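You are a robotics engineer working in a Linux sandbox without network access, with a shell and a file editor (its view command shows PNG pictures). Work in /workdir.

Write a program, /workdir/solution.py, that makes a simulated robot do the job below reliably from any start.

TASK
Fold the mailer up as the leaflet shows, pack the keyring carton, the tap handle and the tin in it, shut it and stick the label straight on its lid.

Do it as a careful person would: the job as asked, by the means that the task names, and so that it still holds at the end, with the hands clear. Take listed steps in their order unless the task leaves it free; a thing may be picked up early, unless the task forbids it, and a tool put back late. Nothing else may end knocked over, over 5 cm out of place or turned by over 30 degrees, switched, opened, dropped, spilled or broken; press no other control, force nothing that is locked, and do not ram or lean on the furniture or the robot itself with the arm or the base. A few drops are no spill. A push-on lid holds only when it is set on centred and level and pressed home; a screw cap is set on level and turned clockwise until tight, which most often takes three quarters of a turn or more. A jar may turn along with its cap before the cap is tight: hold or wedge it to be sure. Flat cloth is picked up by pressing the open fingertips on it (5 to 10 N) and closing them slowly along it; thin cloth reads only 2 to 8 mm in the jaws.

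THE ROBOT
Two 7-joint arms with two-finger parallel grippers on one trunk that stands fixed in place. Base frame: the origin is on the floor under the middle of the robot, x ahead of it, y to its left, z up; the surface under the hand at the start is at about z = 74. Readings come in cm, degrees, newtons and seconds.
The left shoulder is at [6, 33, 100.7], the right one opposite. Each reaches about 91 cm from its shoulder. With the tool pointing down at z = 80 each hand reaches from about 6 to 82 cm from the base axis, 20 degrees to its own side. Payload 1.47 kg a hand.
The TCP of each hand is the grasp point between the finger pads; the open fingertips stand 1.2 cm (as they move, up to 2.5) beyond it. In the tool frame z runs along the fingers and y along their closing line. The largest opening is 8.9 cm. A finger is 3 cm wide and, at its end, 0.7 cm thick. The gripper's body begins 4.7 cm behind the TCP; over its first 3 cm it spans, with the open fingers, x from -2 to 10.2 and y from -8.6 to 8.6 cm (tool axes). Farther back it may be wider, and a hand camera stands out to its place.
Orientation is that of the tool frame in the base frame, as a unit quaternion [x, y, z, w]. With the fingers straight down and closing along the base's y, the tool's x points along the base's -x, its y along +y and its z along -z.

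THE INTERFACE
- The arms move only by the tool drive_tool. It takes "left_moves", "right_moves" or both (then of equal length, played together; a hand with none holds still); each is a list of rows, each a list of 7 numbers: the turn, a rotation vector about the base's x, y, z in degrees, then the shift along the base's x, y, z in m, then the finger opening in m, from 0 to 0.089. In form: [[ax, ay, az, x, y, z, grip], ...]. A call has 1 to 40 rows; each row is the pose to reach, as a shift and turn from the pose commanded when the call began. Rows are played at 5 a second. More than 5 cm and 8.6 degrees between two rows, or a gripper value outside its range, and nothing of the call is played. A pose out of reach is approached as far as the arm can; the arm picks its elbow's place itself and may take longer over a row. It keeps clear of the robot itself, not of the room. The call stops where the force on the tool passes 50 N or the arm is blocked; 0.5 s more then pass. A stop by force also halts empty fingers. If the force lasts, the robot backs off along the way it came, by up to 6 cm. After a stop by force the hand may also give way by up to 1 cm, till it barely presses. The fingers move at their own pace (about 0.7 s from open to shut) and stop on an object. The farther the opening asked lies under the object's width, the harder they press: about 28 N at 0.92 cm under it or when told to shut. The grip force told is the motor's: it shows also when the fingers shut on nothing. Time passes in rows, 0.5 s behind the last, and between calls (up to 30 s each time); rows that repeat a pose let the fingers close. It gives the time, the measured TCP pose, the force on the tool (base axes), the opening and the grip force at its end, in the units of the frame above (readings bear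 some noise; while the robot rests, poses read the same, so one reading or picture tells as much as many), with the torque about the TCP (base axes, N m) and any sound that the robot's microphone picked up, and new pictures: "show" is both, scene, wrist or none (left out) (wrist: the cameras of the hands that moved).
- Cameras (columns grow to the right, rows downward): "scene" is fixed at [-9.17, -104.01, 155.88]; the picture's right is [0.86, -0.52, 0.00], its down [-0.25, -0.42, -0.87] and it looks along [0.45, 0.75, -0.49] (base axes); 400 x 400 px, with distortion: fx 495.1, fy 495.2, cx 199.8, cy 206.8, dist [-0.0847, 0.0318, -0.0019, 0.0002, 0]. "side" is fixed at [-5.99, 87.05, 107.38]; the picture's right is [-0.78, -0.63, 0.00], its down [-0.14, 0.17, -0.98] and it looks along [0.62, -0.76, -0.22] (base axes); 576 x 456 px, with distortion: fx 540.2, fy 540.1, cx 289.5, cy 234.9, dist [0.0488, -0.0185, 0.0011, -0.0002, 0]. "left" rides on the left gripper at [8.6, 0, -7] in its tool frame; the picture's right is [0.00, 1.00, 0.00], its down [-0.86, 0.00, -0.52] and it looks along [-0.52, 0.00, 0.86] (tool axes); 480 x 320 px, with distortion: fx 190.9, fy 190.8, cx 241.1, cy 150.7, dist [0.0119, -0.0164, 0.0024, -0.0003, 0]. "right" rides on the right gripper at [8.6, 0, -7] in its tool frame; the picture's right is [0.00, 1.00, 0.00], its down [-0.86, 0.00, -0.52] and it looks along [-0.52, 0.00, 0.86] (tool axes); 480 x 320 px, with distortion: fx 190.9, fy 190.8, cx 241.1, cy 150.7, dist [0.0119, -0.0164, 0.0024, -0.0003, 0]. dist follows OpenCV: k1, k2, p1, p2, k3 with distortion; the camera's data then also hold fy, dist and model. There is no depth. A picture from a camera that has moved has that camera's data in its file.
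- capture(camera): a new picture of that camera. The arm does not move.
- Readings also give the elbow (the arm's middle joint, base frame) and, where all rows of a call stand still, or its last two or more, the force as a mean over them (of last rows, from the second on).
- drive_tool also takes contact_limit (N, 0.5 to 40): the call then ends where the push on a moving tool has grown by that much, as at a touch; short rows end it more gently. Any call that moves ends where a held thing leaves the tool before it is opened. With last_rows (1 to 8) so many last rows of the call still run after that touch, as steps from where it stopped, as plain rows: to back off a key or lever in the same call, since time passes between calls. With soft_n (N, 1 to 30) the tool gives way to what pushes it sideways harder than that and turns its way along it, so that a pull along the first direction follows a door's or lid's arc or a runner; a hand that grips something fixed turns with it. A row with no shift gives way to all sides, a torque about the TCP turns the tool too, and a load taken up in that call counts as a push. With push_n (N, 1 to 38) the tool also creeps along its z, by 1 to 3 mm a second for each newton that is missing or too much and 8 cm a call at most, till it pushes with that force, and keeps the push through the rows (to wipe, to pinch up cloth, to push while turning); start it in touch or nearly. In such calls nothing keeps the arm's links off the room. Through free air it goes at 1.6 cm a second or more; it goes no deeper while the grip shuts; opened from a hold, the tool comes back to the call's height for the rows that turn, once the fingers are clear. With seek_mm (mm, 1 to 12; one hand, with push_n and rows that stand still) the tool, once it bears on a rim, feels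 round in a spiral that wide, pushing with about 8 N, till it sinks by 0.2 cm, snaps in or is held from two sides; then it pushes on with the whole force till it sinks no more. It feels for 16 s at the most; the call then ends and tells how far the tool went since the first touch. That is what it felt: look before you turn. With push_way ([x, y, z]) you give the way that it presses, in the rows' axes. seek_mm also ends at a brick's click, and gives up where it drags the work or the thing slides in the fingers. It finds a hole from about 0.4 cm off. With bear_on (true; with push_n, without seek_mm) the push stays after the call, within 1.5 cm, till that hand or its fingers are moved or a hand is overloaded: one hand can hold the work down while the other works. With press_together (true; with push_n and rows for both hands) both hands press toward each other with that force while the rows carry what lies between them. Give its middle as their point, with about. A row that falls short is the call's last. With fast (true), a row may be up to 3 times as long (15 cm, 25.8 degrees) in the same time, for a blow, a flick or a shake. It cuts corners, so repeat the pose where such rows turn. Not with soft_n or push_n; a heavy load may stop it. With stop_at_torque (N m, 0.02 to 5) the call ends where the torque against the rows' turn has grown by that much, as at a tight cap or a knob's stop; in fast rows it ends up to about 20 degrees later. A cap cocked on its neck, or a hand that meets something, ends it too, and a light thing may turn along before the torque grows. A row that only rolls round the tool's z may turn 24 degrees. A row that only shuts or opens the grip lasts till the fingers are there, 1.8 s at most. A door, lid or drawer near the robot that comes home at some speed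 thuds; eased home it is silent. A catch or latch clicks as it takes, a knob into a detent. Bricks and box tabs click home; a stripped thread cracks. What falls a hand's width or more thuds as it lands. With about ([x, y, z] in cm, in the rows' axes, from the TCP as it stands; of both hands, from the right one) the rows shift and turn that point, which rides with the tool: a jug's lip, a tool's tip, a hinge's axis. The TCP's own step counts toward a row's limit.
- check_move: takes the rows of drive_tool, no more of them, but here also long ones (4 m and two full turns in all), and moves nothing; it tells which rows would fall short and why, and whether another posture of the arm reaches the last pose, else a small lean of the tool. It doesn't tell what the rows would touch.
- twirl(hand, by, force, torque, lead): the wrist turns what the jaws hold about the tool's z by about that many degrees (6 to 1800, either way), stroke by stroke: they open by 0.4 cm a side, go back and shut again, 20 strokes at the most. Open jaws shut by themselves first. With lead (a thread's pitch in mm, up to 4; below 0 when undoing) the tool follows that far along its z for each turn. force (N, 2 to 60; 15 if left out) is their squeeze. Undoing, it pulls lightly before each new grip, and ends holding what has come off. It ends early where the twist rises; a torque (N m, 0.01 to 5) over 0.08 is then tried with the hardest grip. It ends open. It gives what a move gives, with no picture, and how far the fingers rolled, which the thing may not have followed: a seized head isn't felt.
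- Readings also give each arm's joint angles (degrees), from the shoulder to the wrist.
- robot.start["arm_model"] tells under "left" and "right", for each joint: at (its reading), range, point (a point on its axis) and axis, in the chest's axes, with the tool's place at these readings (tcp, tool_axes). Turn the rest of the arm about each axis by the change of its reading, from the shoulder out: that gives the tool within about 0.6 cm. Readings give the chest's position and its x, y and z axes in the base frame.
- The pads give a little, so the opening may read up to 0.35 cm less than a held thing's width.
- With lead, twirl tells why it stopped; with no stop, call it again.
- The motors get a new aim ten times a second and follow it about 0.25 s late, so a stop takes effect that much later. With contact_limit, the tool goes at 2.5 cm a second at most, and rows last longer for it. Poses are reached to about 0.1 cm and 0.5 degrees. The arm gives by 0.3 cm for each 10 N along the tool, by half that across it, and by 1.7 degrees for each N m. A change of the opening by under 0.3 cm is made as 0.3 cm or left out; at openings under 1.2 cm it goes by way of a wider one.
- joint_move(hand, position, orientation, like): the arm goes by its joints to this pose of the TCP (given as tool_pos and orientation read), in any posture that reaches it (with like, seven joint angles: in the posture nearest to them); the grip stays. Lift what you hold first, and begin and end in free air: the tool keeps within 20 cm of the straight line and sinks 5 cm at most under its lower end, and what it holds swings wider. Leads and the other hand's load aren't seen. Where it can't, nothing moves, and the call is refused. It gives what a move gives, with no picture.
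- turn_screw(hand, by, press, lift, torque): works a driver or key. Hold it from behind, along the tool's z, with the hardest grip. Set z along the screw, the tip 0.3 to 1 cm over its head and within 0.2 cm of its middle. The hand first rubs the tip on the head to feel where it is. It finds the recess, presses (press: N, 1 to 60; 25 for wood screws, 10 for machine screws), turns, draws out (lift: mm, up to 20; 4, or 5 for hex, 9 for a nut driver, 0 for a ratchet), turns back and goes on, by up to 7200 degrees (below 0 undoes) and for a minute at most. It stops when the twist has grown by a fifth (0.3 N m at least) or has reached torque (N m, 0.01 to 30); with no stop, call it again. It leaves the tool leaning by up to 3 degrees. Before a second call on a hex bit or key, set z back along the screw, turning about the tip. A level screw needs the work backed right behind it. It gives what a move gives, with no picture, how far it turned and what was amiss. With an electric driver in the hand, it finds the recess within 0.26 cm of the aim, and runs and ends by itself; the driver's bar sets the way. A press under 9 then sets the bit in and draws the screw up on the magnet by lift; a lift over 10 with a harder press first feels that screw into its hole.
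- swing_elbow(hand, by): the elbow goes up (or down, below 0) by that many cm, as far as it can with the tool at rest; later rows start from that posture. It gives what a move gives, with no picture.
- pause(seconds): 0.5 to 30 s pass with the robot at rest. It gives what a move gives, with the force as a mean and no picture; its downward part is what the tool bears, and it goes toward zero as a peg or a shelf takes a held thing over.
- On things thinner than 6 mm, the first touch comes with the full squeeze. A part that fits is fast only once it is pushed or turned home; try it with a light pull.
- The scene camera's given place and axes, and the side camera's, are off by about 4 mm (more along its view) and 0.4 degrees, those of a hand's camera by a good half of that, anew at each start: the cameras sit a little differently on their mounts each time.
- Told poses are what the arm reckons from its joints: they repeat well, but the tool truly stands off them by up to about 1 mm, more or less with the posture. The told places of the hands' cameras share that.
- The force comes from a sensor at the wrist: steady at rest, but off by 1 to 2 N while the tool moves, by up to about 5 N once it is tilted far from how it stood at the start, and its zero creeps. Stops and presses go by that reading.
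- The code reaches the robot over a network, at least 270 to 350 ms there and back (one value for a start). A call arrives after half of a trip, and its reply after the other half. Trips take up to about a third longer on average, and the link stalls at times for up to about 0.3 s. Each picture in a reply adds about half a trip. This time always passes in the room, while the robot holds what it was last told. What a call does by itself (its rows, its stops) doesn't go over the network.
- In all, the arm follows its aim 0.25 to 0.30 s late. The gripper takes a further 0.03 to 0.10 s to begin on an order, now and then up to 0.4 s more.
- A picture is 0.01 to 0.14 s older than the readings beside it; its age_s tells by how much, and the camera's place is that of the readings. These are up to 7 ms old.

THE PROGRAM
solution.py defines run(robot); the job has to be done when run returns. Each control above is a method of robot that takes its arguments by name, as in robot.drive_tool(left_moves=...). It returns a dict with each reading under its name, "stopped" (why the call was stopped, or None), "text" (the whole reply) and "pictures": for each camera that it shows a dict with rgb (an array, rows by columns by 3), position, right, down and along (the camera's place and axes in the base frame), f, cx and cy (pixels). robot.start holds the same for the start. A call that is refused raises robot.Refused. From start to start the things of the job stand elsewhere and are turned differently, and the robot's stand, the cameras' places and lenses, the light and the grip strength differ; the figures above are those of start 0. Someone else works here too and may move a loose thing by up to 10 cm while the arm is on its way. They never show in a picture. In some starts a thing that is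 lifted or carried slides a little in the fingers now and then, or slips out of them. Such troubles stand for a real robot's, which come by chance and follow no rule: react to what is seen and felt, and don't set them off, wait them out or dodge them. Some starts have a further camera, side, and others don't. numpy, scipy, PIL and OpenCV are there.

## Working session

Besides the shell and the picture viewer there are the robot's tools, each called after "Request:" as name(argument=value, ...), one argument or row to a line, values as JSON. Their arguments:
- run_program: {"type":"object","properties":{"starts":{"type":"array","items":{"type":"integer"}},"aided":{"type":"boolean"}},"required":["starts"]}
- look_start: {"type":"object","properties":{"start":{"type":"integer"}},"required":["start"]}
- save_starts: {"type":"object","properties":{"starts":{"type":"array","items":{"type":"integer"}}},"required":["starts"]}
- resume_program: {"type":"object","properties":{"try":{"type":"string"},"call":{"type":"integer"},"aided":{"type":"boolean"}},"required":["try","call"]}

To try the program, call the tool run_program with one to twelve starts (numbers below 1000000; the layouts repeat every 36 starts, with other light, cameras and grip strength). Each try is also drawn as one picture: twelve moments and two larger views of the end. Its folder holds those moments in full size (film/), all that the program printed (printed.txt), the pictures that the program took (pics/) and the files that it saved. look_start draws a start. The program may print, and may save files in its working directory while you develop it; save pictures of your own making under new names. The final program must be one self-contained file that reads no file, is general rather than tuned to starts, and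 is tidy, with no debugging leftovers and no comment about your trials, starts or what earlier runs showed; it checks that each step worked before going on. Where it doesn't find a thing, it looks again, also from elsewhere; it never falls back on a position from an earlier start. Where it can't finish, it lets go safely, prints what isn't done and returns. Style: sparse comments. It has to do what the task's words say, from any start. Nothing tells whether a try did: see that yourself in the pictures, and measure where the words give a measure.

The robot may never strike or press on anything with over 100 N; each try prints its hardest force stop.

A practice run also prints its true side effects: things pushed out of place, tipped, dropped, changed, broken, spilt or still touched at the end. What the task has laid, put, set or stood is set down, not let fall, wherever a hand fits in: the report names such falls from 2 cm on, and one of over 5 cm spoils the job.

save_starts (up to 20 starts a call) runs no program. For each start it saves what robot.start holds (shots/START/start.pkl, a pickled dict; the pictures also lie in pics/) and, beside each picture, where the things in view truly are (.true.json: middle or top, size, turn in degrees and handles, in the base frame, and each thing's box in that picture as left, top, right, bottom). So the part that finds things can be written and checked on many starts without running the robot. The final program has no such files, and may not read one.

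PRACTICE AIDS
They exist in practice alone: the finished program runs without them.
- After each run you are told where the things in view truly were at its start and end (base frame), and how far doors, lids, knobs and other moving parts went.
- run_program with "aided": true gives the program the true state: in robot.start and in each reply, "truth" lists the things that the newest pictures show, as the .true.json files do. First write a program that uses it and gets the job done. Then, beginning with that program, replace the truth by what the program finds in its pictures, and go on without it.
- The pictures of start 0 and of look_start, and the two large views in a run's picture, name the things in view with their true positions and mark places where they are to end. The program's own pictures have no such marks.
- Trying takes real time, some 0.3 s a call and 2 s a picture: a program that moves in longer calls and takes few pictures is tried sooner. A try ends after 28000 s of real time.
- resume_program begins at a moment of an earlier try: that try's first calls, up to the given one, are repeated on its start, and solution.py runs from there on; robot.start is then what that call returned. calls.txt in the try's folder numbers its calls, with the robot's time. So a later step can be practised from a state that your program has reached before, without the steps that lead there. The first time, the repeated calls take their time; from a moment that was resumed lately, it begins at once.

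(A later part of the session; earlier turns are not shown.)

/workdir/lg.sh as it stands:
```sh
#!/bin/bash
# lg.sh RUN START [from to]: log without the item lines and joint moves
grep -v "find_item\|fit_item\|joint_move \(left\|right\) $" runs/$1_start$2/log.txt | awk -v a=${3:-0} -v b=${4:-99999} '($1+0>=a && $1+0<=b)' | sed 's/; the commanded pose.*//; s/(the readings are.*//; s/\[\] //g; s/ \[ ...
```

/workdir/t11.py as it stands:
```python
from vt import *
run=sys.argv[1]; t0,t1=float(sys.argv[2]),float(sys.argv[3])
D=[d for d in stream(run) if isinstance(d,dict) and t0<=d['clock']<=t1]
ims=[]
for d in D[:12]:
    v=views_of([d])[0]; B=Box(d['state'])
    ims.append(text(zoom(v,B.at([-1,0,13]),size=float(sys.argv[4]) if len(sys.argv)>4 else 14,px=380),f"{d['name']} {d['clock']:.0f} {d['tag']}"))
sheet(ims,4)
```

```bash
cd /workdir; cat src/e_moves.py
```

```text
from d_eyes import *
from b_arms import *


# Each stage below moves hand s of the arms A about the frame B. In a rehearsal the senses read NaN.

def bounded(value, low, high): return float(np.clip(np.nan_to_num(value), low, high))


def press(A, s, at, force, depth=0.67):
    """Presses down with that force; at(h) is the pose at the height h over the surface."""
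    A.go(s, [at(6), at(1.5), at(0.6)], dwell=1)
    A.tare(s)
    A.go(s, [at(-depth)], step=0.25, dwell=1)
    felt = A.force(s)[2]
    if felt < 2:
        raise Trouble('there was nothing to press on')
    A.go(s, [A.shifted(s, -UP * bounded((force - felt) * depth / max(felt, 12 * depth), 0.2 - depth, 1))], dwell=1)


def slide(A, paths, force):
    """Presses on a thing with the shut fingers of one hand or both, and takes it along the hands' paths."""
    for s, path in paths.items():
        away = path[:, :2] - SHOULDER[s]
        F, R = Frame(path[0], bearing(away[0] + away[-1]), path[0, 2]), tool(s, 0, 180, ramp(norm(away).max(), 35, 78, 5, 35))
        press(A, s, lambda h: F.tip([0, 0, h], R, x=-1.5), force, force / 24)
    A.together({s: [A.shifted(s, point - path[0]) for point in (*path[1:], path[-1])] for s, path in paths.items()},
               push_n=force, push_way=[0, 0, -1])
    for s in paths:
        A.go(s, [A.shifted(s, 3.5 * UP)])


def hold_base(A, B, s):
    press(A, s, lambda h: B.tip([0, -s * 0.5, CARD + h], tool(s, 45, 90), 4, x=-1.5), 25)


def hold_side(A, B, s):
    press(A, s, lambda h: B.tip([0, s * 18.5, CARD + h], tool(s, 50, 90), 7, x=-1.5), 25)


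def hold_front(A, B, s):
    def at(d, grip, out=0, down=0): return B.tip([-HALF_U - out, s * (3.3 + d * sin(45)), 5.2 + d * cos(45) - down], tool(s, 45, 90), grip)
    A.go(s, [at(6, 5, 1), at(0, 5, 1), at(0, 2, 0.2), at(0, 0)], dwell=3)
    if not_within(A.opening(s), 0.12, 1):
        raise Trouble('the front wall is not between the fingers')
    A.go(s, [at(0, 0, 0, 0.5)], dwell=1)


def hold_wall(A, B, s):
    """The fingers are nearly shut before they come level with the packed things."""
    def at(d, grip, out=0): return B.tip([-1.6 - out, s * 8.98, 4.7 + d], tool(s, 0, 0, 20), grip)
    A.go(s, [at(6, 4, 1), at(3.5, 4), at(1.6, 4), at(1.6, 4), at(1.6, 1.7)], dwell=3)
    A.go(s, [at(0, 1.7), at(0, 0)], step=0.6, dwell=3)
    if not_within(A.opening(s), 0.3, 1.6):
        raise Trouble('the side wall is not between the fingers')
    A.go(s, [at(-0.4, 0)], dwell=1)


def pry(A, B, s, spot, way, along, R, grip, push, lift):
    """One finger raises the card's edge by friction, then the other, still low, takes it over.

    Returns the hand's tilt and pose(shift, lean, yaw) for the low finger, the shift counted from the edge as it lay.
    """
    spot, way, along = (np.array([*p, 0.0]) for p in (spot, way, along))
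    span, forward = grip + 0.4, B.R.apply(way)
    x, y = np.copysign(1.5, R.apply([1, 0, 0]) @ way), np.copysign(span / 2, -R.apply([0, 1, 0]) @ along)
    tilt, behind = np.degrees(np.arcsin(lift / span)), -way * span * sin(4)

    def pose(shift, lean, yaw=-4):
        turn = Rot.from_rotvec(np.cross(along, way) * np.radians(yaw)) * Rot.from_rotvec(np.cross(along, UP) * np.radians(lean))
        return B.tip(spot + shift, turn * R, grip, x, y)

    def first(h, gap=0, lean=-1): return pose(behind - way * gap + UP * h, lean, 4)
    A.go(s, [first(4, 0.8), first(1.5, 0.8), first(0.6, 0.8)], dwell=1)
    A.tare(s)
    A.go(s, [first(-0.13, 0.8)], step=0.25, dwell=2)
    sink = bounded((4 - A.force(s)[2]) / 25, -0.15, 0.2)
    A.go(s, [A.shifted(s, -UP * sink)], dwell=7, push_n=push + 1, push_way=forward.tolist())
    spot = spot + B.R.inv().apply(A.pose(s)[0] - first(0)[0])
    A.go(s, [first(0.28)], dwell=1)
    spot = spot + way * bounded((push + A.force(s) @ forward) / 17, -0.2, 0.35)
    A.go(s, [first(0.28), first(0.28), first(0.38, 0, tilt)], turn=4)
    A.go(s, [pose(UP * 0.38, tilt, 0), pose(UP * 0.38, tilt)])
    return tilt, pose


def lift_front(A, B, s):
    tilt, pose = pry(A, B, s, (-HALF_U - WALL, s * 2), (1, 0), (0, -s), tool(s), 3.6, 9, 0.8)
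    def arc(a, back=0): return pose(np.array([WALL * (1 - cos(a)) + ramp(a, 20, 45, 0.05, -0.2) - back, 0, WALL * sin(a) - 0.4]), tilt)
    A.go(s, [arc(a) for a in range(10, 66, 5)], dwell=2)
    A.go(s, [arc(50, 0.5), arc(35, 0.5), arc(25, 1.5)])


def lift_back(A, B, s):
    """Raises the back wall by the front edge of the lid's wing."""
    r, slant = 15.28, 18.7
    tilt, pose = pry(A, B, s, (HALF_U + r, s * 9.9), -ray(s * slant), s * ray(90 + s * slant), tool(s, 0, slant), 2.6, 5.5, 0.9)

    def arc(a, back=0):
        shift = np.array([r * (cos(a) - 1) + back, 0, r * sin(a) - 0.5 - ramp(a, 55, 80, 0, 1)])
        return pose(shift, ramp(a, 10, 45, tilt, -45), ramp(a, 10, 60, -4, -slant))
    A.go(s, [arc(a) for a in np.arange(5, 71, 2.5)], dwell=2)
    A.go(s, [arc(a, 0.5) for a in range(60, 29, -10)] + [arc(25, 2)])


def behind_wing(B, s, a, back=0):
    lap = ramp(a, 55, 80, 1.5, 2.5) * cos(45)
    r = 15.2 - lap * (a > 90)
    p = [HALF_U + r * cos(a) + 0.14 * sin(a) + back, s * (10 - lap), r * sin(a) - lap * (a <= 90)]
    return B.tip(p, rz(s * ramp(a, 20, 70, 12, 0)) * tool(s, 45), x=1.5)


def fold_back(A, B, s):
    """A crease keeps little more than half of a bend, so the wall goes nearly flat to stand upright afterwards."""
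    def low(a, r=6): return B.tip([HALF_U + r * cos(a) + 0.14 * sin(a), s * 5, 0.44 + r * sin(a) - 0.14 * cos(a)], tool(s, 30), x=1.5)
    start = int(np.clip(B.angles['back'] - 12, 15, 60))
    A.go(s, [behind_wing(B, s, start, 2)] + [behind_wing(B, s, a) for a in range(start + 3, 133, 5)] + [behind_wing(B, s, 135)])
    A.go(s, [low(133, 10), low(135, 7)] + [low(a) for a in (140, 145, 150, 155, 160, 164, 166, 168, 170, 172)], dwell=30)
    A.go(s, [low(135, 7), low(133, 10)] + [behind_wing(B, s, a) for a in range(130, 69, -10)])


def square_back(A, B, s):
    start = min(B.angles['back'] - 15, 62)
    A.go(s, [behind_wing(B, s, start, 1)] + [behind_wing(B, s, a) for a in np.linspace(start + 2, 99, 8)], dwell=6)
    A.go(s, [behind_wing(B, s, a) for a in (95, 85, 75)] + [behind_wing(B, s, 68, 1)])


def fold_front(A, B, s):
    def at(a, back=0):
        r = WALL - 1.2 * (a > 90)
        p = [-HALF_U - r * cos(a) - 0.14 * sin(a) - back, s * 3, 0.14 + r * sin(a) - 0.14 * cos(a) - 1.2 * (a <= 90)]
        return B.tip(p, tool(s, 0, 0, ramp(a, 90, 130, 0, 10)), x=-1.5)
    A.go(s, [at(15, 1.5)] + [at(a) for a in range(15, 136, 5)], dwell=8)
    A.go(s, [at(a) for a in range(125, 59, -10)] + [at(60, 1.5)])


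def fold_back_ear(A, B, s):
    def at(u, v, h, swing, lean): return B.tip([HALF_U + u, s * (EAR_V + v), h], rz(s * swing) * tool(s, lean, 90))
    behind = ramp(B.angles['back ear', s], -35, 10, 4.8, 2.8) + ramp(B.angles['back'], 60, 90, 1.2, 0)
    A.go(s, [at(behind, 7, 4.6, -8, 54), at(behind, 3.5, 2.1, -8, 54)])
    A.go(s, [at(0, 3.5, 2.1, -8, 54), at(-1.8, 3.2, 2.1, 8, 55), at(-3, 2.6, 2.1, 35, 56), at(-3.7, 1.2, 2.4, 48, 51),
             at(-3.7, -1, 2.6, 54, 49), at(-2.9, -2.8, 2.6, 59, 49), at(-1.3, -3.4, 2.3, 62, 51)], step=1.2, dwell=5)
    A.go(s, [at(-4, -3.4, 3.5, 58, 49), at(-6, -2.5, 6, 50, 47), at(-8, -1, 11, 30, 42)], step=2)


def fold_front_ear(A, B, s):
    def at(u, v, h=2.4): return B.tip([-HALF_U - u, s * (EAR_V + v), h], tool(s, 25, 0, 5))
    A.go(s, [at(5.5, 3.6, 9), at(5.5, 3.6)])
    A.go(s, [at(*p) for p in ((1, 3.6), (-1, 3.3), (-2.6, 2.4), (-3.2, 0.6), (-3.5, -1.2), (-3.6, -2.6), (-3.2, -3.4), (-2.4, -3.5))], step=1.1, dwell=3)
    A.go(s, [at(-3.8, -3.2, 3), at(-4.2, -2.8, 6), at(-4.2, -1.5, 9)], step=2)


def side_point(outer, roll, r=INNER):
    """(out, up) from the side's crease to the underside of its inner wall, r along it."""
    return OUTER * ray(outer) + TOP * ray(outer + min(0.7 * roll, 90)) + r * ray(outer + roll) + 0.14 * ray(outer + roll - 90) + [0, 0.14]


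def side_bends(B, s): return B.angles['outer', s], B.angles['top', s] + B.angles['inner', s]
def side_raised(B, s): return side_point(*side_bends(B, s))[1] > 3.2
def side_rolled(B, s): return min(np.subtract(side_bends(B, s), (25, 75))) > 0


def lift_side(A, B, s):
    full = OUTER + TOP + INNER
    tilt, pose = pry(A, B, s, (1.5, s * (HALF_V + full)), (0, -s), (-1, 0), tool(s, 0, 90), 3.6, 7, 0.8)

    def arc(outer, roll, lean=tilt, yaw=-4):
        out, up = side_point(outer, roll)
        return pose(np.array([0, s * (out - full), up - 0.3]), lean, yaw)
    A.go(s, [arc(*bend) for bend in ((2, 5), (3, 9), (4, 14), (6, 22), (10, 30), (16, 36))], step=0.8)
    A.go(s, [arc(18, 36, -28), arc(18, 36, -28, 0), arc(18, 36, -28, 4)])
    A.go(s, [on_side(B, s, 30, 38, grip=3.6, u=-0.5, pitch=22), on_side(B, s, 42, 40, grip=2.5, u=-1.2, pitch=18)], step=1.2)


def on_side(B, s, outer, roll, back=0, grip=0, u=-1.4, pitch=16, depth=2.5):
    """The fingers reach that deep past the side's edge and push it, later the face. Near the edge they turn their broad side to it."""
    turn = 90 if depth > 2.5 else ramp(outer, 47, 90, 90, 0)
    out, up = side_point(outer, roll) - [0, depth] if outer + roll < 90 else side_point(outer, roll, INNER - depth)
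    return B.tip([u, s * (HALF_V + out + back + 1.5 * sin(turn) + 0.4 * cos(turn)), up], tool(s, 0, turn, pitch), grip)


def stand_side(A, B, s):
    """Pushes close to the outer wall's top, for where its crease is so stiff that a higher push only bends the next one."""
    outer, roll = side_bends(B, s)
    def at(a, back=0): return on_side(B, s, a, roll, back, depth=np.clip(side_point(outer, roll)[1] - 0.9, 2.6, 5.4))
    A.go(s, [at(outer, 2)] + [at(a) for a in np.linspace(outer, 90, 12)], step=1.2, dwell=8)
    A.go(s, [at(a) for a in (80, 70, 60, 50)] + [at(45, 2)])


def roll_side(A, B, s):
    """Stands the outer wall up and lays the inner wall over the box."""
    outer, roll = side_bends(B, s)
    if side_raised(B, s):
        bends = np.linspace((min(outer, 47), roll), (47, max(roll, 42)), 5)
        A.go(s, [on_side(B, s, *bends[0], 2)] + [on_side(B, s, *bend) for bend in bends], step=1.2)
    roll = max(roll, 42)
    A.go(s, [on_side(B, s, a, roll) for a in (52, 62, 72)] + [on_side(B, s, 82, roll, u=-1.2, pitch=13)], step=1.2)
    A.go(s, [on_side(B, s, 90, a, u=-1, pitch=8) for a in np.linspace(roll, 92, 6)], step=1, dwell=2)
    A.go(s, [side_jaw(B, s, *side_point(90, 82, 4.1), grip) for grip in (0, 1.5, 3, 4.5, 6, 7.2)], step=1.5, dwell=3)
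    A.go(s, [side_jaw(B, s, -4.5, h, grip) for h, grip in ((5.5, 7.2), (5.5, 7.2), (5.2, 6))], step=0.8)


def side_jaw(B, s, v, h, grip, finger=-1, lean=0):
    """The inner (-1) or the outer finger at (v, h) from the side's crease."""
    return B.tip([-0.6, s * (HALF_V + v), h], tool(s, lean, 0, 7), grip, y=s * finger * grip / 2)


def right_side(A, B, s):
    """Stands a rolled side up again that has sprung back. Pressed too soon, its inner wall would catch on the ears."""
    def at(outer, gap, r, tilt=24): return side_jaw(B, s, *(r * ray(outer) + gap * ray(outer - 90)), 5.2, 1, min(90 - outer + tilt, 56))
    outer = float(np.clip(side_bends(B, s)[0], 35, 90))
    A.go(s, [at(outer, 1, r) for r in (11, 8, 6.5, 5.7)], step=1.5)
    A.go(s, [at(a, 0.25, 5.6) for a in np.linspace(outer, 90, 8)], step=1, dwell=1)
    A.go(s, [at(90, 0.25, 5.6, tilt) for tilt in (16, 8, 0)], turn=4)


def close_side(A, B, s):
    """Pinches the inner wall down against the outer, low, where its tab has to slide over the base."""
    A.go(s, [side_jaw(B, s, *place) for place in ((-4.5, 4.8, 5), (-4.3, 4, 4.5), (-3.9, 2.8, 4.1), (-3.4, 1.9, 3.6), (-2.8, 1.4, 3))], step=0.8, dwell=1)
    A.go(s, [side_jaw(B, s, 0.14, 1.3, grip, 1) for grip in (2.5, 2, 1.5)])
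    for _ in range(5):
        A.go(s, [(*side_jaw(B, s, 0.14, 1.3, 1, 1)[:2], 0)], dwell=6)
        if not A.opening(s) > 1.1:
            break
    if A.opening(s) < 0.6:
        raise Trouble('the side is not between the fingers')
    A.go(s, [A.shifted(s, 0, 2.5), A.shifted(s, 0, 2.5), A.shifted(s, UP * 8, 2.5)])


def seat_side(A, B, s):
    def at(h): return B.tip([-0.6, s * 8.6, h], tool(s, 0, 35))
    A.go(s, [at(9), at(9), at(7.8)])
    A.go(s, [at(6)], step=0.3, dwell=2)
    A.go(s, [A.shifted(s, 3 * UP)])


def over_item(F, item, h, spare=None):
    """The hand holds the item h over the table; with spare, its fingers are that much wider than the item."""
    return *F.tip([0, 0, h + 0.6], tool(1, 0, 0, item.pitch), item.width)[:2], item.width + (spare or -item.squeeze)


def pick_up(A, F, s, item):
    A.go(s, [over_item(F, item, 6, 2), over_item(F, item, 2, 2)])
    if not A.go(s, [over_item(F, item, 0, 2)], step=0.7, contact_limit=6):
        raise Trouble(f'a finger came down on something by the {item.name}')
    A.go(s, [over_item(F, item, 0, 0.3), over_item(F, item, 0)], dwell=3)
    if not_within(A.opening(s) - item.width, 0.4 - item.squeeze, 0.5):
        raise Trouble(f'the {item.name} is not between the fingers')
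    A.loaded = True
    A.go(s, [over_item(F, item, 2.5)], step=1.3)


def bring(A, B, s, item, F):
    """Carries the item low over the table to the box's side, and turns it as it is to lie."""
    u, v, _ = B.local(F.o)
    stops = [Frame(B.at([min(u, 16), max(v, 28), 0]), F.yaw), Frame(B.at([0, 28, 0]), F.yaw), Frame(B.at([0, 28, 0]), B.yaw + item.turn)]
    A.go(s, [over_item(G, item, 2.5) for G in stops], step=2.5, turn=7)


def over_box(B, item, u, v, h, spare=None):
    return *B.tip([item.u + u, v, h + 0.6], tool(1, 0, item.turn, item.pitch or 14), item.width)[:2], item.width + (spare or -item.squeeze)


def stow(A, B, s, item, floor, slid=(0, 0)):
    """Lifts the item over the wall and sets it down on what lies in the box."""
    def at(u, v, *rest): return over_box(B, item, u - slid[0], v - slid[1], *rest)
    A.go(s, [at(-3, 18, 2.8), at(-3, 18, 8.4), at(-0.7, 0, 8.4)], step=2.5)
    for u in (0, 0.6, -0.6):
        A.go(s, [at(u - 0.3, 0, 7.8)])
        A.go(s, [at(u, 0, 5.5), at(u, 0, floor - 0.8)], step=0.6, contact_limit=4)
        if not A.pose(s)[0][2] > at(u, 0, floor + 1)[0][2]:
            break
        A.go(s, [at(u - 0.3, 0, 8.4)])
    else:
        raise Trouble(f'the {item.name} does not go down into the box')
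    A.loaded = False
    A.go(s, [A.shifted(s, 0, item.width + 0.5)], dwell=2)
    A.go(s, [at(u - 0.8, 0, floor + 6, 0.5), at(u - 2, 0, floor + 11, 0.5)])


def put_back(A, B, s, item, F):
    u, v, _ = B.local(A.cmd[s][0])
    if abs(v) < 16:
        A.go(s, [over_box(B, item, *p) for p in ((u - item.u, v, 8.4), (-3, 18, 8.4), (-3, 18, 2.8))], step=2.5)
    A.go(s, [over_item(F, item, 2.5)], step=2.5)
    A.go(s, [over_item(F, item, -0.5)], step=0.6, contact_limit=4)
    A.loaded = False
    A.go(s, [A.shifted(s, 0, item.width + 2)], dwell=2)


def fold_wing(A, B, s):
    def at(u, v, swing, h=11.8): return B.tip([HALF_U + u, s * (8.22 + v), h], rz(s * swing) * tool(s, 48, 90))
    A.go(s, [at(3, 8, -8, 14), at(3, 4.8, -8)])
    A.go(s, [at(0, 4.8, -8), at(-2.5, 4.4, 8), at(-4.2, 3.2, 30), at(-5, 1.2, 45), at(-4.7, -1.5, 55), at(-3.5, -3.4, 62), at(-1.6, -4.3, 66)], step=1.2, dwell=8)
    A.go(s, [at(-4.5, -4, 62), at(-7, -2.5, 55, 13), at(-8, 0, 38, 16)], step=2)


def fold_flap(A, B, s):
    """Takes the upright flap loosely between the fingers, from the side, and rolls it forward."""
    def at(a, grip, out=0):
        r = 3.6 + out * cos(75)
        p = [HALF_U - 0.4 - r * sin(a), s * (4.5 + out * sin(75)), CARD / 2 + WALL + LID + r * cos(a)]
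        return B.tip(p, ry(-a) * tool(s, 75, 270), grip)
    A.go(s, [at(0, 5, 5), at(0, 5), at(0, 1.5), at(0, 0.7)], dwell=2)
    A.go(s, [at(a, 0.7) for a in range(8, 97, 8)], dwell=5)
    A.go(s, [at(85, 0.7), at(70, 0.7), at(55, 0.7), at(55, 3), at(55, 3), at(55, 3, 4)])


def lid_point(lid, r, gap=0):
    """(u, h) of a point r along the lid, on its outer side."""
    return np.array([HALF_U, CARD / 2 + WALL]) + r * ray(90 + lid) + gap * ray(lid)


def limp(B): return B.angles['lid'] > 14


def on_flap(B, s, lid, flap, up=0):
    """The flap's edge lies under the shut fingers at first; later their corner pushes its face."""
    lap = 3.3 if limp(B) else 2.3
    u, h = lid_point(lid, LID) + FLAP * ray(90 + lid + flap) + 0.14 * ray(lid + flap) - lap * ray(90 + max(lid + flap, 94))
    return B.tip([u, -s * 2.6, h + up], tool(s, 12, 0, 4), x=-1.5)


def on_lid(B, s, lid, gap=0, r=5.5):
    u, h = lid_point(lid, r, 0.15 + 0.3 * sin(lid) + gap)
    return B.tip([u, s * ramp(r, 0, 5.5, 2.8, 4.5), h], rz(-s * 14) * tool(s, 55, 0, -18), x=1.5)


def tuck_flap(A, B, s):
    """Hand s bends the flap under while the other lowers the lid. Their pushes cancel, so the box stays in place.

    A lid that was bent before comes down by itself; then the other hand stands behind the box meanwhile.
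    """
    lid, flap = B.angles['lid'], B.angles['flap']
    def behind(gap): return on_lid(B, -s, 0, gap, -2.8) if limp(B) else on_lid(B, -s, lid, gap + 0.8)
    A.go(-s, [backed(behind(2.5), 5), behind(2.5), behind(0.3)])
    A.go(s, [on_flap(B, s, lid, flap, 4), on_flap(B, s, lid, flap, 1.5)], dwell=1)
    A.tare(s)
    bent = min(lid + 10, 48)
    A.go(s, [on_flap(B, s, *bend) for bend in np.linspace((lid, flap), (bent, 106), 7)], step=1.2)
    if norm(A.force(s)) < 1.2:
        raise Trouble('the finger has missed the flap')
    lids = np.linspace(bent, 64, 18)
    rows = {s: [on_flap(B, s, angle, min(106 + 2.4 * k, 128, 179 - angle)) for k, angle in enumerate(lids)]}
    if limp(B):
        A.together(rows)
        A.go(s, [on_flap(B, s, 62, 119, -2.2)], step=0.4)
        A.go(-s, [behind(1.2), on_lid(B, -s, 0, 1.2, 4), on_lid(B, -s, 45, 1.5)], step=3)
        A.go(-s, [on_lid(B, -s, angle) for angle in (50, 57, 64)], step=0.7)
    else:
        A.together(rows | {-s: [on_lid(B, -s, angle, max(1.6 - 0.4 * k, 0)) for k, angle in enumerate(lids)]})
    A.go(s, [A.shifted(s, B.R.apply(d)) for d in ([-1, 0, 0.3], [-2, s, 2], [-5, s * 8, 7])], step=1.5)


def press_lid(A, B, s):
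    A.go(s, [on_lid(B, s, angle) for angle in np.linspace(max(B.angles['lid'], 52) + 4, 96, 7)], step=0.6, dwell=5, contact_limit=38)
    A.go(s, [A.shifted(s, 4 * UP)])


def label_grip(F, swing, slope, v=0, h=0, grip=0, u=0):
    """The right hand lies on its side and holds the label's near right corner."""
    return F.tip([u - 0.1 - 3 * cos(swing), v - 2.6, h], rx(-slope) * rz(-swing) * tool(-1, 90, 180), grip, x=-1.5)


def peel_label(A, F, s, swing):
    def at(*place): return label_grip(F, swing, *place)
    A.go(s, [at(30, -8, 8, 2.4, -8 * sin(swing)), at(14, -6, 1.5, 2.4, -6 * sin(swing)), at(14, 0, 0.1, 2.4)], dwell=1)
    A.go(s, [at(14, 0, 0.1, 1), at(14, 0, 0.1)], dwell=3)
    A.go(s, [at(*p) for p in ((25, 0.1, 0.5), (35, 0.3, 1), (45, 0.7, 1.8), (45, 1.4, 3), (45, 2.2, 4.4), (45, 2.5, 7))], step=0.4, turn=3)
    A.go(s, [at(45, 0, 12, 0, -3)])


def lay_label(A, F, s, swing):
    def at(*place): return label_grip(F, swing, *place)
    A.go(s, [at(45, 1.5, 12), at(45, 1.5, 8)], step=3, turn=6, dwell=2)
    A.go(s, [at(*p) for p in ((45, 1.8, 5.5), (45, 1.4, 4.5), (43, 0.8, 3.2), (40, 0.4, 2.2), (36, 0.2, 1.5), (33, 0.15, 1.1))], step=0.5, dwell=1)


def pin_label(A, F, s):
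    A.go(s, [F.tip([0, v, h], tool(s, 40, 270), x=1.5) for v, h in ((6, 5), (2.5, 1.5))])
    A.go(s, [F.tip([0, 2.5, h], tool(s, 40, 270), x=1.5) for h in (0.5, -0.5)], step=1, dwell=2)


def leave_label(A, F, s, swing):
    def at(*place): return label_grip(F, swing, *place)
    A.go(s, [at(33, 0.42, 1.52, 1.4)], dwell=3)
    A.go(s, [at(33, 0.45 - d, 1.5 + 0.1 * d, 1.4, -0.3 * d) for d in (0.7, 1.5, 3, 6)], step=0.7)


def smooth_label(A, F, s):
    """Presses the label down, from the end that is stuck on to the other."""
    for v in (3.4, 1.7, 0, -1.7, -3.4):
        A.go(s, [F.tip([0, v, h], tool(s), 0) for h in (2.5, 1.2, 0.5, 0.15, -0.2, -0.5, -0.5, -0.5, 2.5)])
```

```bash
cd /workdir; cat src/b_arms.py; cat src/c_mailer.py
```

```text
from a_core import *


class Arms:
    def __init__(self, robot):
        self.robot, self.last, self.loaded = robot, robot.start, False
        self.chains = {s: Chain(s, robot.start['arm_model'][HAND[s]], robot.start['chest position']) for s in HAND}
        self.cmd = {s: (*self.pose(s), min(8.9, self.opening(s))) for s in HAND}
        self.heard, self.zero = '', {s: 0 for s in HAND}

    def pose(self, s): return np.array(self.last[HAND[s] + '_tool_pos'], float), Rot.from_quat(self.last[HAND[s] + '_orientation'])
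    def force(self, s): return np.array(self.last[HAND[s] + '_ft_force'], float) - self.zero[s]
    def tare(self, s): self.zero[s] += self.force(s)
    def opening(self, s): return float(self.last[HAND[s] + '_opening'])
    def joints(self, s): return np.array([self.last[HAND[s] + '_joint angles']], float)
    def sync(self, s): self.cmd[s] = (*self.pose(s), self.cmd[s][2])

    def shifted(self, s, d, grip=None):
        p, R, g = self.cmd[s]
        return p + d, R, g if grip is None else grip

    def rows(self, way, s, step, turn):
        return [row for a, b in zip([self.cmd[s], *way], way) for row in between(a, b, step, turn)]

    def send(self, rows, **options):
        """Plays as many of the hands' rows as go in one call. Returns how far it came, and whether that was short."""
        moves = {HAND[s] + '_moves': [[*np.degrees((R * self.cmd[s][1].inv()).as_rotvec()).tolist(), *((p - self.cmd[s][0]) / 100).tolist(),
                                       float(np.clip(g / 100, 0, 0.089))] for p, R, g in way[:40]] for s, way in rows.items()}
        self.last = self.robot.drive_tool(**moves, **options)
        stopped, text = self.last['stopped'], self.last['text']
        self.heard += ' '.join(re.findall('heard: (.*)', text))
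        cut = re.search(r'(?:stopped in|out of reach.*?) row (\d+)', stopped or text)
        for s, way in rows.items():
            done = min(int(cut.group(1)) if cut else 40, len(way))
            self.cmd[s] = way[done - 1]
        for s in HAND if stopped else rows if cut or 'push_n' in options else ():
            self.sync(s)
        return done, bool(stopped or cut)

    def go(self, s, way, step=4.5, turn=8.4, dwell=0, **options):
        """Drives hand s through [(position, rotation, opening), ...]; False where it ended at the touch asked for."""
        rows = self.rows(way, s, step, turn) + [way[-1]] * dwell
        while rows:
            other = self.cmd[-s]
            done, short = self.send({s: rows}, **options)
            aim, rows, stopped = rows[done - 1], rows[done:], self.last['stopped']
            if stopped:
                if 'as much as was asked' in stopped:
                    return False
                if 'blocked' in stopped:
                    self.chains[s].shunned.append(self.joints(s))
                if self.loaded or 'left the tool' not in stopped:
                    raise Trouble(stopped)
                if norm(other[0] - self.cmd[-s][0]) > 0.1:
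                    self.go(-s, [other])
                rows = [aim, *rows]
            elif short and (norm(self.cmd[s][0] - aim[0]) > 1 or (self.cmd[s][1] * aim[1].inv()).magnitude() > 0.1):
                self.chains[s].shunned.append(self.joints(s))
                raise Trouble(f'the {HAND[s]} arm fell short')
            if short:
                rows = self.rows(rows, s, step, turn)
        return True

    def together(self, rows, **options):
        """Drives the hands through their rows in step."""
        for k in range(0, max(map(len, rows.values())), 40):
            if self.send({s: way[k:] for s, way in rows.items()}, **options)[1]:
                raise Trouble(self.last['stopped'] or 'an arm fell short')

    def room(self, s, way):
        chain = self.chains[s]
        return chain.follow(chain.postures(way[0]), way).max(initial=-90)

    def lead_in(self, s, way):
        """The better of the two straight ways to the way's first pose, and the room that the arm keeps through both."""
        leads = rolling(self.cmd[s], way[0])
        rooms = [self.chains[s].follow(self.joints(s), lead + way)[0] for lead in leads]
        pick = int(rooms[0] + 3 < min(rooms[1], 10))
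        return leads[pick], rooms[pick]

    def change_posture(self, s, pose, joints):
        with suppress(Trouble):
            self.go(s, [self.shifted(s, UP * max(TABLE + 31 - self.cmd[s][0][2], 0), pose[2])])
        with suppress(self.robot.Refused):
            self.last = self.robot.joint_move(hand=HAND[s], position=pose[0].tolist(), orientation=pose[1].as_quat().tolist(),
                                              like=joints.tolist())
            wanted, reached = self.chains[s].place(np.r_[[joints], self.joints(s)])[2][:, 3, 2]
            if wanted < reached - 1.5:
                self.last = self.robot.swing_elbow(hand=HAND[s], by=float(wanted - reached))
            self.sync(s)

    def prepare(self, s, way, park):
        """Brings the hand, which is in free air, to the way's first pose, in a posture from which the arm can follow the rest.

        The posture is changed, where that is needed, at park.
        """
        if norm(self.pose(s)[0] - self.cmd[s][0]) > 0.25:
            self.sync(s)  # a push leaves the robot's aim off the measured pose
        chain, there = self.chains[s], (park, *way[0][1:])
        lead, room = self.lead_in(s, way)
        if room < 6:
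            postures = chain.postures(there)
            rooms = chain.follow(postures, between(there, way[0]) + way)
            merits = np.minimum(rooms, 16) - 0.02 * np.abs(postures - self.joints(s)).sum(1)
            for _ in range(4):
                hopeful = np.flatnonzero(rooms > room + 3)
                if room >= 6 or not len(hopeful):
                    break
                best = hopeful[merits[hopeful].argmax()]
                rooms[np.abs(postures - postures[best]).max(1) < 15] = -np.inf
                self.change_posture(s, there, postures[best])
                lead, room = self.lead_in(s, way)
        self.go(s, lead)


class Rehearsal(Arms):
    """Stands in for the arms and only notes the poses asked of one hand."""

    def __init__(self, arms, s):
        self.cmd, self.s, self.loaded, self.way = dict(arms.cmd), s, False, []

    def pose(self, s): return self.cmd[s][:2]
    def force(self, s): return np.full(3, np.nan)
    def tare(self, s): pass
    def opening(self, s): return np.nan

    def go(self, s, way, **_):
        if s == self.s:
            self.cmd[s] = self.cmd[s] if self.way else way[0]
            self.way += self.rows(way, s, 4.5, 8.4)
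        self.cmd[s] = way[-1]
        return True

    def together(self, rows, **_):
        for s, way in rows.items():
            self.go(s, way[::3] + way[-1:])


def away_from(pose):
    p, R, grip = backed(pose, 6)
    return [(p, R, grip), (np.r_[p[:2], max(p[2], TABLE + 19)], R, grip)]


def rehearse(arms, B, s, stages):
    """The poses that the stages lead the hand through, coming and going along its own axis."""
    stand_in = Rehearsal(arms, s)
    for stage in stages:
        stage(stand_in, B, s)
    way = stand_in.way
    return [backed(way[0], 8), backed(way[0], 4), *way, backed(way[-1], 3), *away_from(way[-1])]
from a_core import *


def mirrored(half): return half + [(u, -v) for u, v in half[::-1]]


def make_panels():
    """name: (parent, point on the crease, outward direction, outline), all as the blank lies flat."""
    panels = {
        'base': (None, None, None, mirrored([(-5.15, 9.33), (5.15, 9.33)])),
        'front': ('base', (-5.15, 0), (-1, 0), mirrored([(-5.15, 9), (-11.98, 9), (-11.98, 1), (-11.25, 0.7), (-10.98, 0.01)])),
        'back': ('base', (5.15, 0), (1, 0), mirrored([(5.15, 9), (11.98, 9)])),
        'lid': ('back', (11.98, 0), (1, 0), mirrored([(11.98, 8.22), (21.92, 8.22)])),
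        'flap': ('lid', (21.92, 0), (1, 0), mirrored([(21.92, 7.8), (26.2, 7.8), (27.47, 7.27), (28, 6)]))}
    for s in HAND:
        def add(name, parent, v, outline):
            panels[name, s] = parent, (0, s * v), (0, s), [(a, s * b) for a, b in outline]
        add('outer', 'base', 9.33, [(-5.15, 9.33), (5.15, 9.33), (5.15, 16.12), (-5.15, 16.12)])
        add('top', ('outer', s), 16.12, [(-4.8, 16.12), (4.8, 16.12), (4.8, 16.82), (-4.8, 16.82)])
        add('inner', ('top', s), 16.82, [(-4.8, 16.82), (4.8, 16.82), (4.5, 23.4), (-4.5, 23.4)])
        for name, e in (('front', -1), ('back', 1)):
            add(name + ' ear', name, 9, [(e * 5.5, 9), (e * 11.65, 9), (e * 11.65, 11.2), (e * 10.3, 13.6), (e * 5.5, 13.6)])
        add('wing', 'lid', 8.22, [(12.1, 8.22), (21, 8.22), (19, 14.1), (16.3, 14.1), (15, 12.7), (13.5, 11)])
    return panels


PANELS = make_panels()
CREASES = list(PANELS)[1:]
SLOT = {name: 3 + k for k, name in enumerate(CREASES)}
WALLS = ['front', 'back'] + [(name, s) for name in ('outer', 'top', 'inner', 'front ear', 'back ear') for s in HAND]
BLANK = [panel[3] for panel in PANELS.values()]


class Box(Frame):
    """The mailer's frame and the angles of its creases, from its state: x, y and yaw, then the angles of CREASES."""

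    def __init__(self, state):
        super().__init__(state[:2], state[2])
        self.angles = dict(zip(CREASES, state[3:]))


class Plan:
    """A raster of a level area: cell (i, j) lies at corner + (i, j) * cell."""

    def __init__(self, corner, size, cell):
        self.corner, self.cell = np.array(corner, float), cell
        self.shape = tuple(int(n / cell) + 1 for n in size)

    def points(self, z):
        grid = np.moveaxis(np.indices(self.shape), 0, -1) * self.cell + self.corner
        return np.dstack([grid, np.full(self.shape, z)])

    def paint(self, outlines):
        raster = np.zeros(self.shape, np.uint8)
        for k, outline in enumerate(outlines):
            corners = (np.array(outline)[:, 1::-1] - self.corner[::-1]) / self.cell
            cv2.fillPoly(raster, [np.round(16 * corners).astype(np.int32)], k + 1, shift=4)
        return raster

    def gaps(self, outlines):
        """The distance of each cell from the outlines; below zero inside them."""
        return self.distances(self.paint(outlines) > 0)

    def distances(self, cells):
        out, within = (np.minimum(cv2.distanceTransform(part.astype(np.uint8), cv2.DIST_L2, 5), 1e3) for part in (~cells, cells))
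        return self.cell * (out - within)

    def index(self, points):
        index = np.clip((points[..., :2] - self.corner) / self.cell + 0.5, 0, np.array(self.shape) - 1).astype(int)
        return index[..., 0], index[..., 1]

    def read(self, raster, points): return raster[self.index(points)]

    def marked(self, points):
        """The cells that a cloud of points covers."""
        cells = np.zeros(self.shape, np.uint8)
        cells[self.index(points)] = 1
        return cv2.morphologyEx(cells, cv2.MORPH_CLOSE, np.ones((9, 9))) > 0


def rim(outline, spacing):
    """Points along an outline, and the outward direction at each."""
    corners = np.array(outline, float)
    sides = np.roll(corners, -1, 0) - corners
    sense = np.sign(np.sum(corners[:, 0] * sides[:, 1] - corners[:, 1] * sides[:, 0]))
    rows = [[*(a + d * (k + 0.5) / n), *(sense * d[::-1] * [1, -1] / norm(d))]
            for a, d, n in zip(corners, sides, np.round(norm(sides) / spacing).astype(int)) for k in range(n)]
    return np.hsplit(np.reshape(rows, (-1, 4)), 2)


def rectangle(u0, u1, v0, v1): return [(u0, v0), (u1, v0), (u1, v1), (u0, v1)]


SHEET = Plan((-13, -25), (42, 50), 0.05)
OWNER = SHEET.paint(BLANK)


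class Mailer:
    """The mailer's shape in a given state."""

    def __init__(self):
        rims = [rim(outline, 0.8) for outline in BLANK]
        self.panel = np.concatenate([np.full(len(points), k) for k, (points, _) in enumerate(rims)])
        self.flat, self.outward = (np.concatenate(part) for part in zip(*rims))
        self.cut = SHEET.read(OWNER, self.flat + 0.17 * self.outward) == 0
        self.rings = [np.linspace(outline, np.roll(outline, -1, 0), 4, False, axis=1).reshape(-1, 2) for outline in BLANK]

    def places(self, state):
        """For each panel, the turn and shift that take the flat blank's middle plane to where it stands."""
        places = {'base': (rz(state[2]).as_matrix(), np.array([*state[:2], TABLE + CARD / 2]))}
        axes = np.cross([(*PANELS[name][2], 0) for name in CREASES], UP)
        for name, turn in zip(CREASES, Rot.from_rotvec(axes * np.radians(state[3:])[:, None]).as_matrix()):
            (M, t), point = places[PANELS[name][0]], np.array([*PANELS[name][1], 0.0])
            places[name] = M @ turn, t + M @ (point - turn @ point)
        return [np.array(part) for part in zip(*places.values())]

    def faces(self, state):
        return [t + ring @ M[:, :2].T for M, t, ring in zip(*self.places(state), self.rings)]

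    def edges(self, state, eye):
        """Points on the edges of the faces turned to the eye, with the directions along and off the edge."""
        M, t = (part[self.panel] for part in self.places(state))
        points, outward, face = t + np.einsum('nij,nj->ni', M[..., :2], self.flat), np.einsum('nij,nj->ni', M[..., :2], self.outward), M[..., 2]
        side = np.sign(np.sum((eye - points) * face, 1))[:, None]
        return points + side * face * CARD / 2, np.cross(face, outward), outward

    def depths(self, state, eye, points):
        """Where the sight lines through the points meet each panel, as parts of the way to the point."""
        M, t = self.places(state)
        start, way = np.einsum('ki,kij->kj', eye - t, M), np.einsum('ni,kij->nkj', points - eye, M)
        part = (np.sign(start[:, 2]) * CARD / 2 - start[:, 2]) / np.where(way[..., 2] == 0, 1e-9, way[..., 2])
        met = SHEET.read(OWNER, start + part[..., None] * way) == np.arange(1, len(M) + 1)
        return np.where(met & (part > 0), part, np.inf)

    def telling(self, state, eye):
        """Which edge points end a green face, as seen from the eye: on the outline, and on brown cuts within it."""
        points, along, outward = self.edges(state, eye)
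        sight = (points - eye) / norm(points - eye)[:, None]
        across = np.cross(along, sight)
        broad = np.sum(across * outward, 1)
        across *= (np.sign(broad) / np.maximum(norm(across), 1e-6))[:, None]
        seen = self.depths(state, eye, points - 0.2 * outward).min(1) > 1 - 0.15 / norm(points - eye)
        beyond = self.depths(state, eye, points + 0.45 * across).min(1)
        seen &= (np.abs(broad) > 0.2) & (beyond > 1 - 0.5 / norm(points - eye))
        outline = seen & np.isinf(beyond)
        return outline, seen & ~outline & self.cut & (np.sum(sight * outward, 1) < -0.45)
```

```bash
cd /workdir; W=200 ./lg.sh 074 224 450 810
```

```text
463   hold_front L 0,-1,3g0.3 -3,2,16g0.3
463 LOOK @50.3,8.5,1 q0.80 err -0.0,0.3,0.3 FW=89
479   fold_front_ear R -1,0,0 0,-1,-1 -1,0,0
481 LOOK @50.4,8.5,2 q0.80 RFE=88(91)
510   lift_side R 0,0,0 -1,0,3 0,-7,6 0,-7,1 -1,-5,0 0,-5,1 0,-2,0 0,-2,1 -1,-1,1
520   roll_side R -1,-1,1 1,0,2 0,0,1 0,0,2
528   close_side R 1,-5,4 1,-3,6g2.2 1,-8,6g0.9 0,0,0
534   seat_side R 0,0,0 -8,-3,20* 0,0,0
536 LOOK @50.8,8.7,2 q0.81 err 0.3,0.3,-0.1 BW=94(91)
554   hold_front R 0,0,0g0.3 -3,-1,8g0.3
554 LOOK @51.3,8.3,2 q0.82 err 0.5,-0.1,0.4 FW=86(90)
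571   fold_front_ear L 0,0,0 0,0,0 0,0,-1
573 LOOK @51.0,8.2,2 q0.81 LFE=83(89)
605   lift_side L 0,1,0 -1,1,6 -1,7,6 0,5,0 0,5,0 0,4,-1 0,2,0 0,2,1 0,1,1
612   roll_side L 1,2,2 1,0,1 0,0,1 -9,3,13
612   STOP stopped in row 7 (left hand):  at 55 N  [0.0, 3.0, 1.0] [1.0, -4.0, 2.0] [-53, 61, 86, 129, -80, 68, -104]
614 Trouble: stopped in row 7 (left hand): the force on the tool passed its limit at 55 N 
614   close_side L 0,3,1
614   STOP stopped in row 4 (left hand): the held thing left the tool [-0.0, -0.0, 0.0] [0.0, -1.0, 3.0]
627 LOOK @52.2,7.5,-0 q0.82 LOW=90? LWT=48(72) LIW=52(26) LLW=17(67)
641   hold_front R 0,0,0g0.3 -1,-2,8g0.3
641 LOOK @52.5,7.2,-0 q0.69 FW=87 LIW=52(26)
656   right_side L -4,0,6 -3,3,4 -5,4,8
656   STOP stopped in row 9 (left hand):  at 51 N  [-2.0, 2.0, 4.0] [3.0, -4.0, 2.0] [-52, 69, 88, 128, -89, 74, -105]
659 Trouble: stopped in row 9 (left hand): the force on the tool passed its limit at 51 N 
662   close_side L -2,2,3
672 LOOK @53.2,7.2,-1 q0.81 LOW=78 LWT=56(69) LIW=49(38) LLW=17(83) RWT=94(84)
683   hold_front R 0,0,0g0.3 -2,-2,10g0.3
683 LOOK @53.7,6.9,-1 q0.67 err 0.4,-0.1,0.1 FW=85(90) LIW=50(38) RWT=94(84) RIW=85(95)
703   right_side L 0,0,0 0,1,0 -2,14,9
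711   close_side L -1,1,0 -2,5,2g1.0 -2,2,0g1.0 -1,1,0
716   seat_side L -5,1,12 -16,3,30 -1,0,0
719 LOOK @54.0,6.8,-1 q0.69 err 0.4,-0.2,-0.2 LOW=87? LWT=54? LIW=49? LFE=82(90) RWT=94(82) RIW=85(97)
737   right_side L -3,0,6 -2,2,4 -4,17,11*
754   close_side L -17,12,32 -13,4,30 -11,0,26g1.5 -11,0,26g1.5 -10,-1,24g1.5 -12,1,28g1.5 -8,-1,24g1.5 0,2,-1
759   seat_side L -4,-5,24g0.9 -7,-3,35g0.8 -2,-9,-3g0.9
759   STOP stopped in row 6 (left hand): the held thing left the tool [1.0, -0.0, 0.0] [0.0, -1.0, 0.0]
778 LOOK @53.0,7.6,-0 q0.44/0.50/0.58 err -0.2,0.1,0.7 BW=70(89) L=11(-36) LWT=94(81) LIW=85(98) LLW=16(65) RWT=94(82) RIW=85(97) cpu6
802   pick_up L 0,0,0 0,0,0 0,0,1g4.9 0,0,0g4.9
806   bring L 0,0,0g4.9
```

```bash
cd /workdir; W=220 ./lg.sh 074 224 200 463 | cut -c1-220; python3 t11.py 074_start224 570 680
```

```text
217   lift_back L 0,0,0 -1,0,3 6,1,2 7,1,0 2,3,-1 5,3,0 0,-1,0 0,0,0
219 LOOK @49.4,8.5,2 q0.93 BW=7
250   lift_back L 0,0,0 -1,0,4 2,1,4 3,0,0 2,3,0 9,3,1 2,1,1 0,0,0
253 LOOK @49.4,8.6,2 q0.96 BW=27
266   hold_side L 0,-1,0 -2,1,14 -4,2,26
266   STOP stopped in row 3 (right hand): the held thing left the tool [0.0, 1.0, 4.0] [-0.0, 0.0, 0.0]
274 LOOK @49.4,8.5,2 q0.94 LLW=12(21)
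289   hold_side R 1,0,0 -3,-1,12 -7,-3,27
293 LOOK @49.5,8.5,2 q0.98
320   fold_back L 1,0,0 -3,3,19 0,0,0
323 LOOK @50.0,8.3,1 q0.94 BW=97 LBE=-45? RBE=-44
345   fold_back_ear L 0,0,0 -1,1,1 0,0,0
348 LOOK @50.1,8.2,1 q0.96 BW=79 LBE=89?
364   hold_side L 0,0,0 -3,2,16 -3,2,24
370 LOOK @50.1,8.4,0 q0.93
393   fold_back_ear R 0,0,0 0,0,0 0,0,0
400 LOOK @50.3,8.5,1 q0.95 BW=77 RBE=86?
414   square_back R 2,-1,1 0,0,0
417 LOOK @50.2,8.4,0 q0.96 BW=94
442   fold_front R -2,0,3 0,0,0
445 LOOK @50.3,8.4,1 q0.90 err -0.2,0.2,0.1 FW=74
463   hold_front L 0,-1,3g0.3 -3,2,16g0.3
463 LOOK @50.3,8.5,1 q0.80 err -0.0,0.3,0.3 FW=89
```

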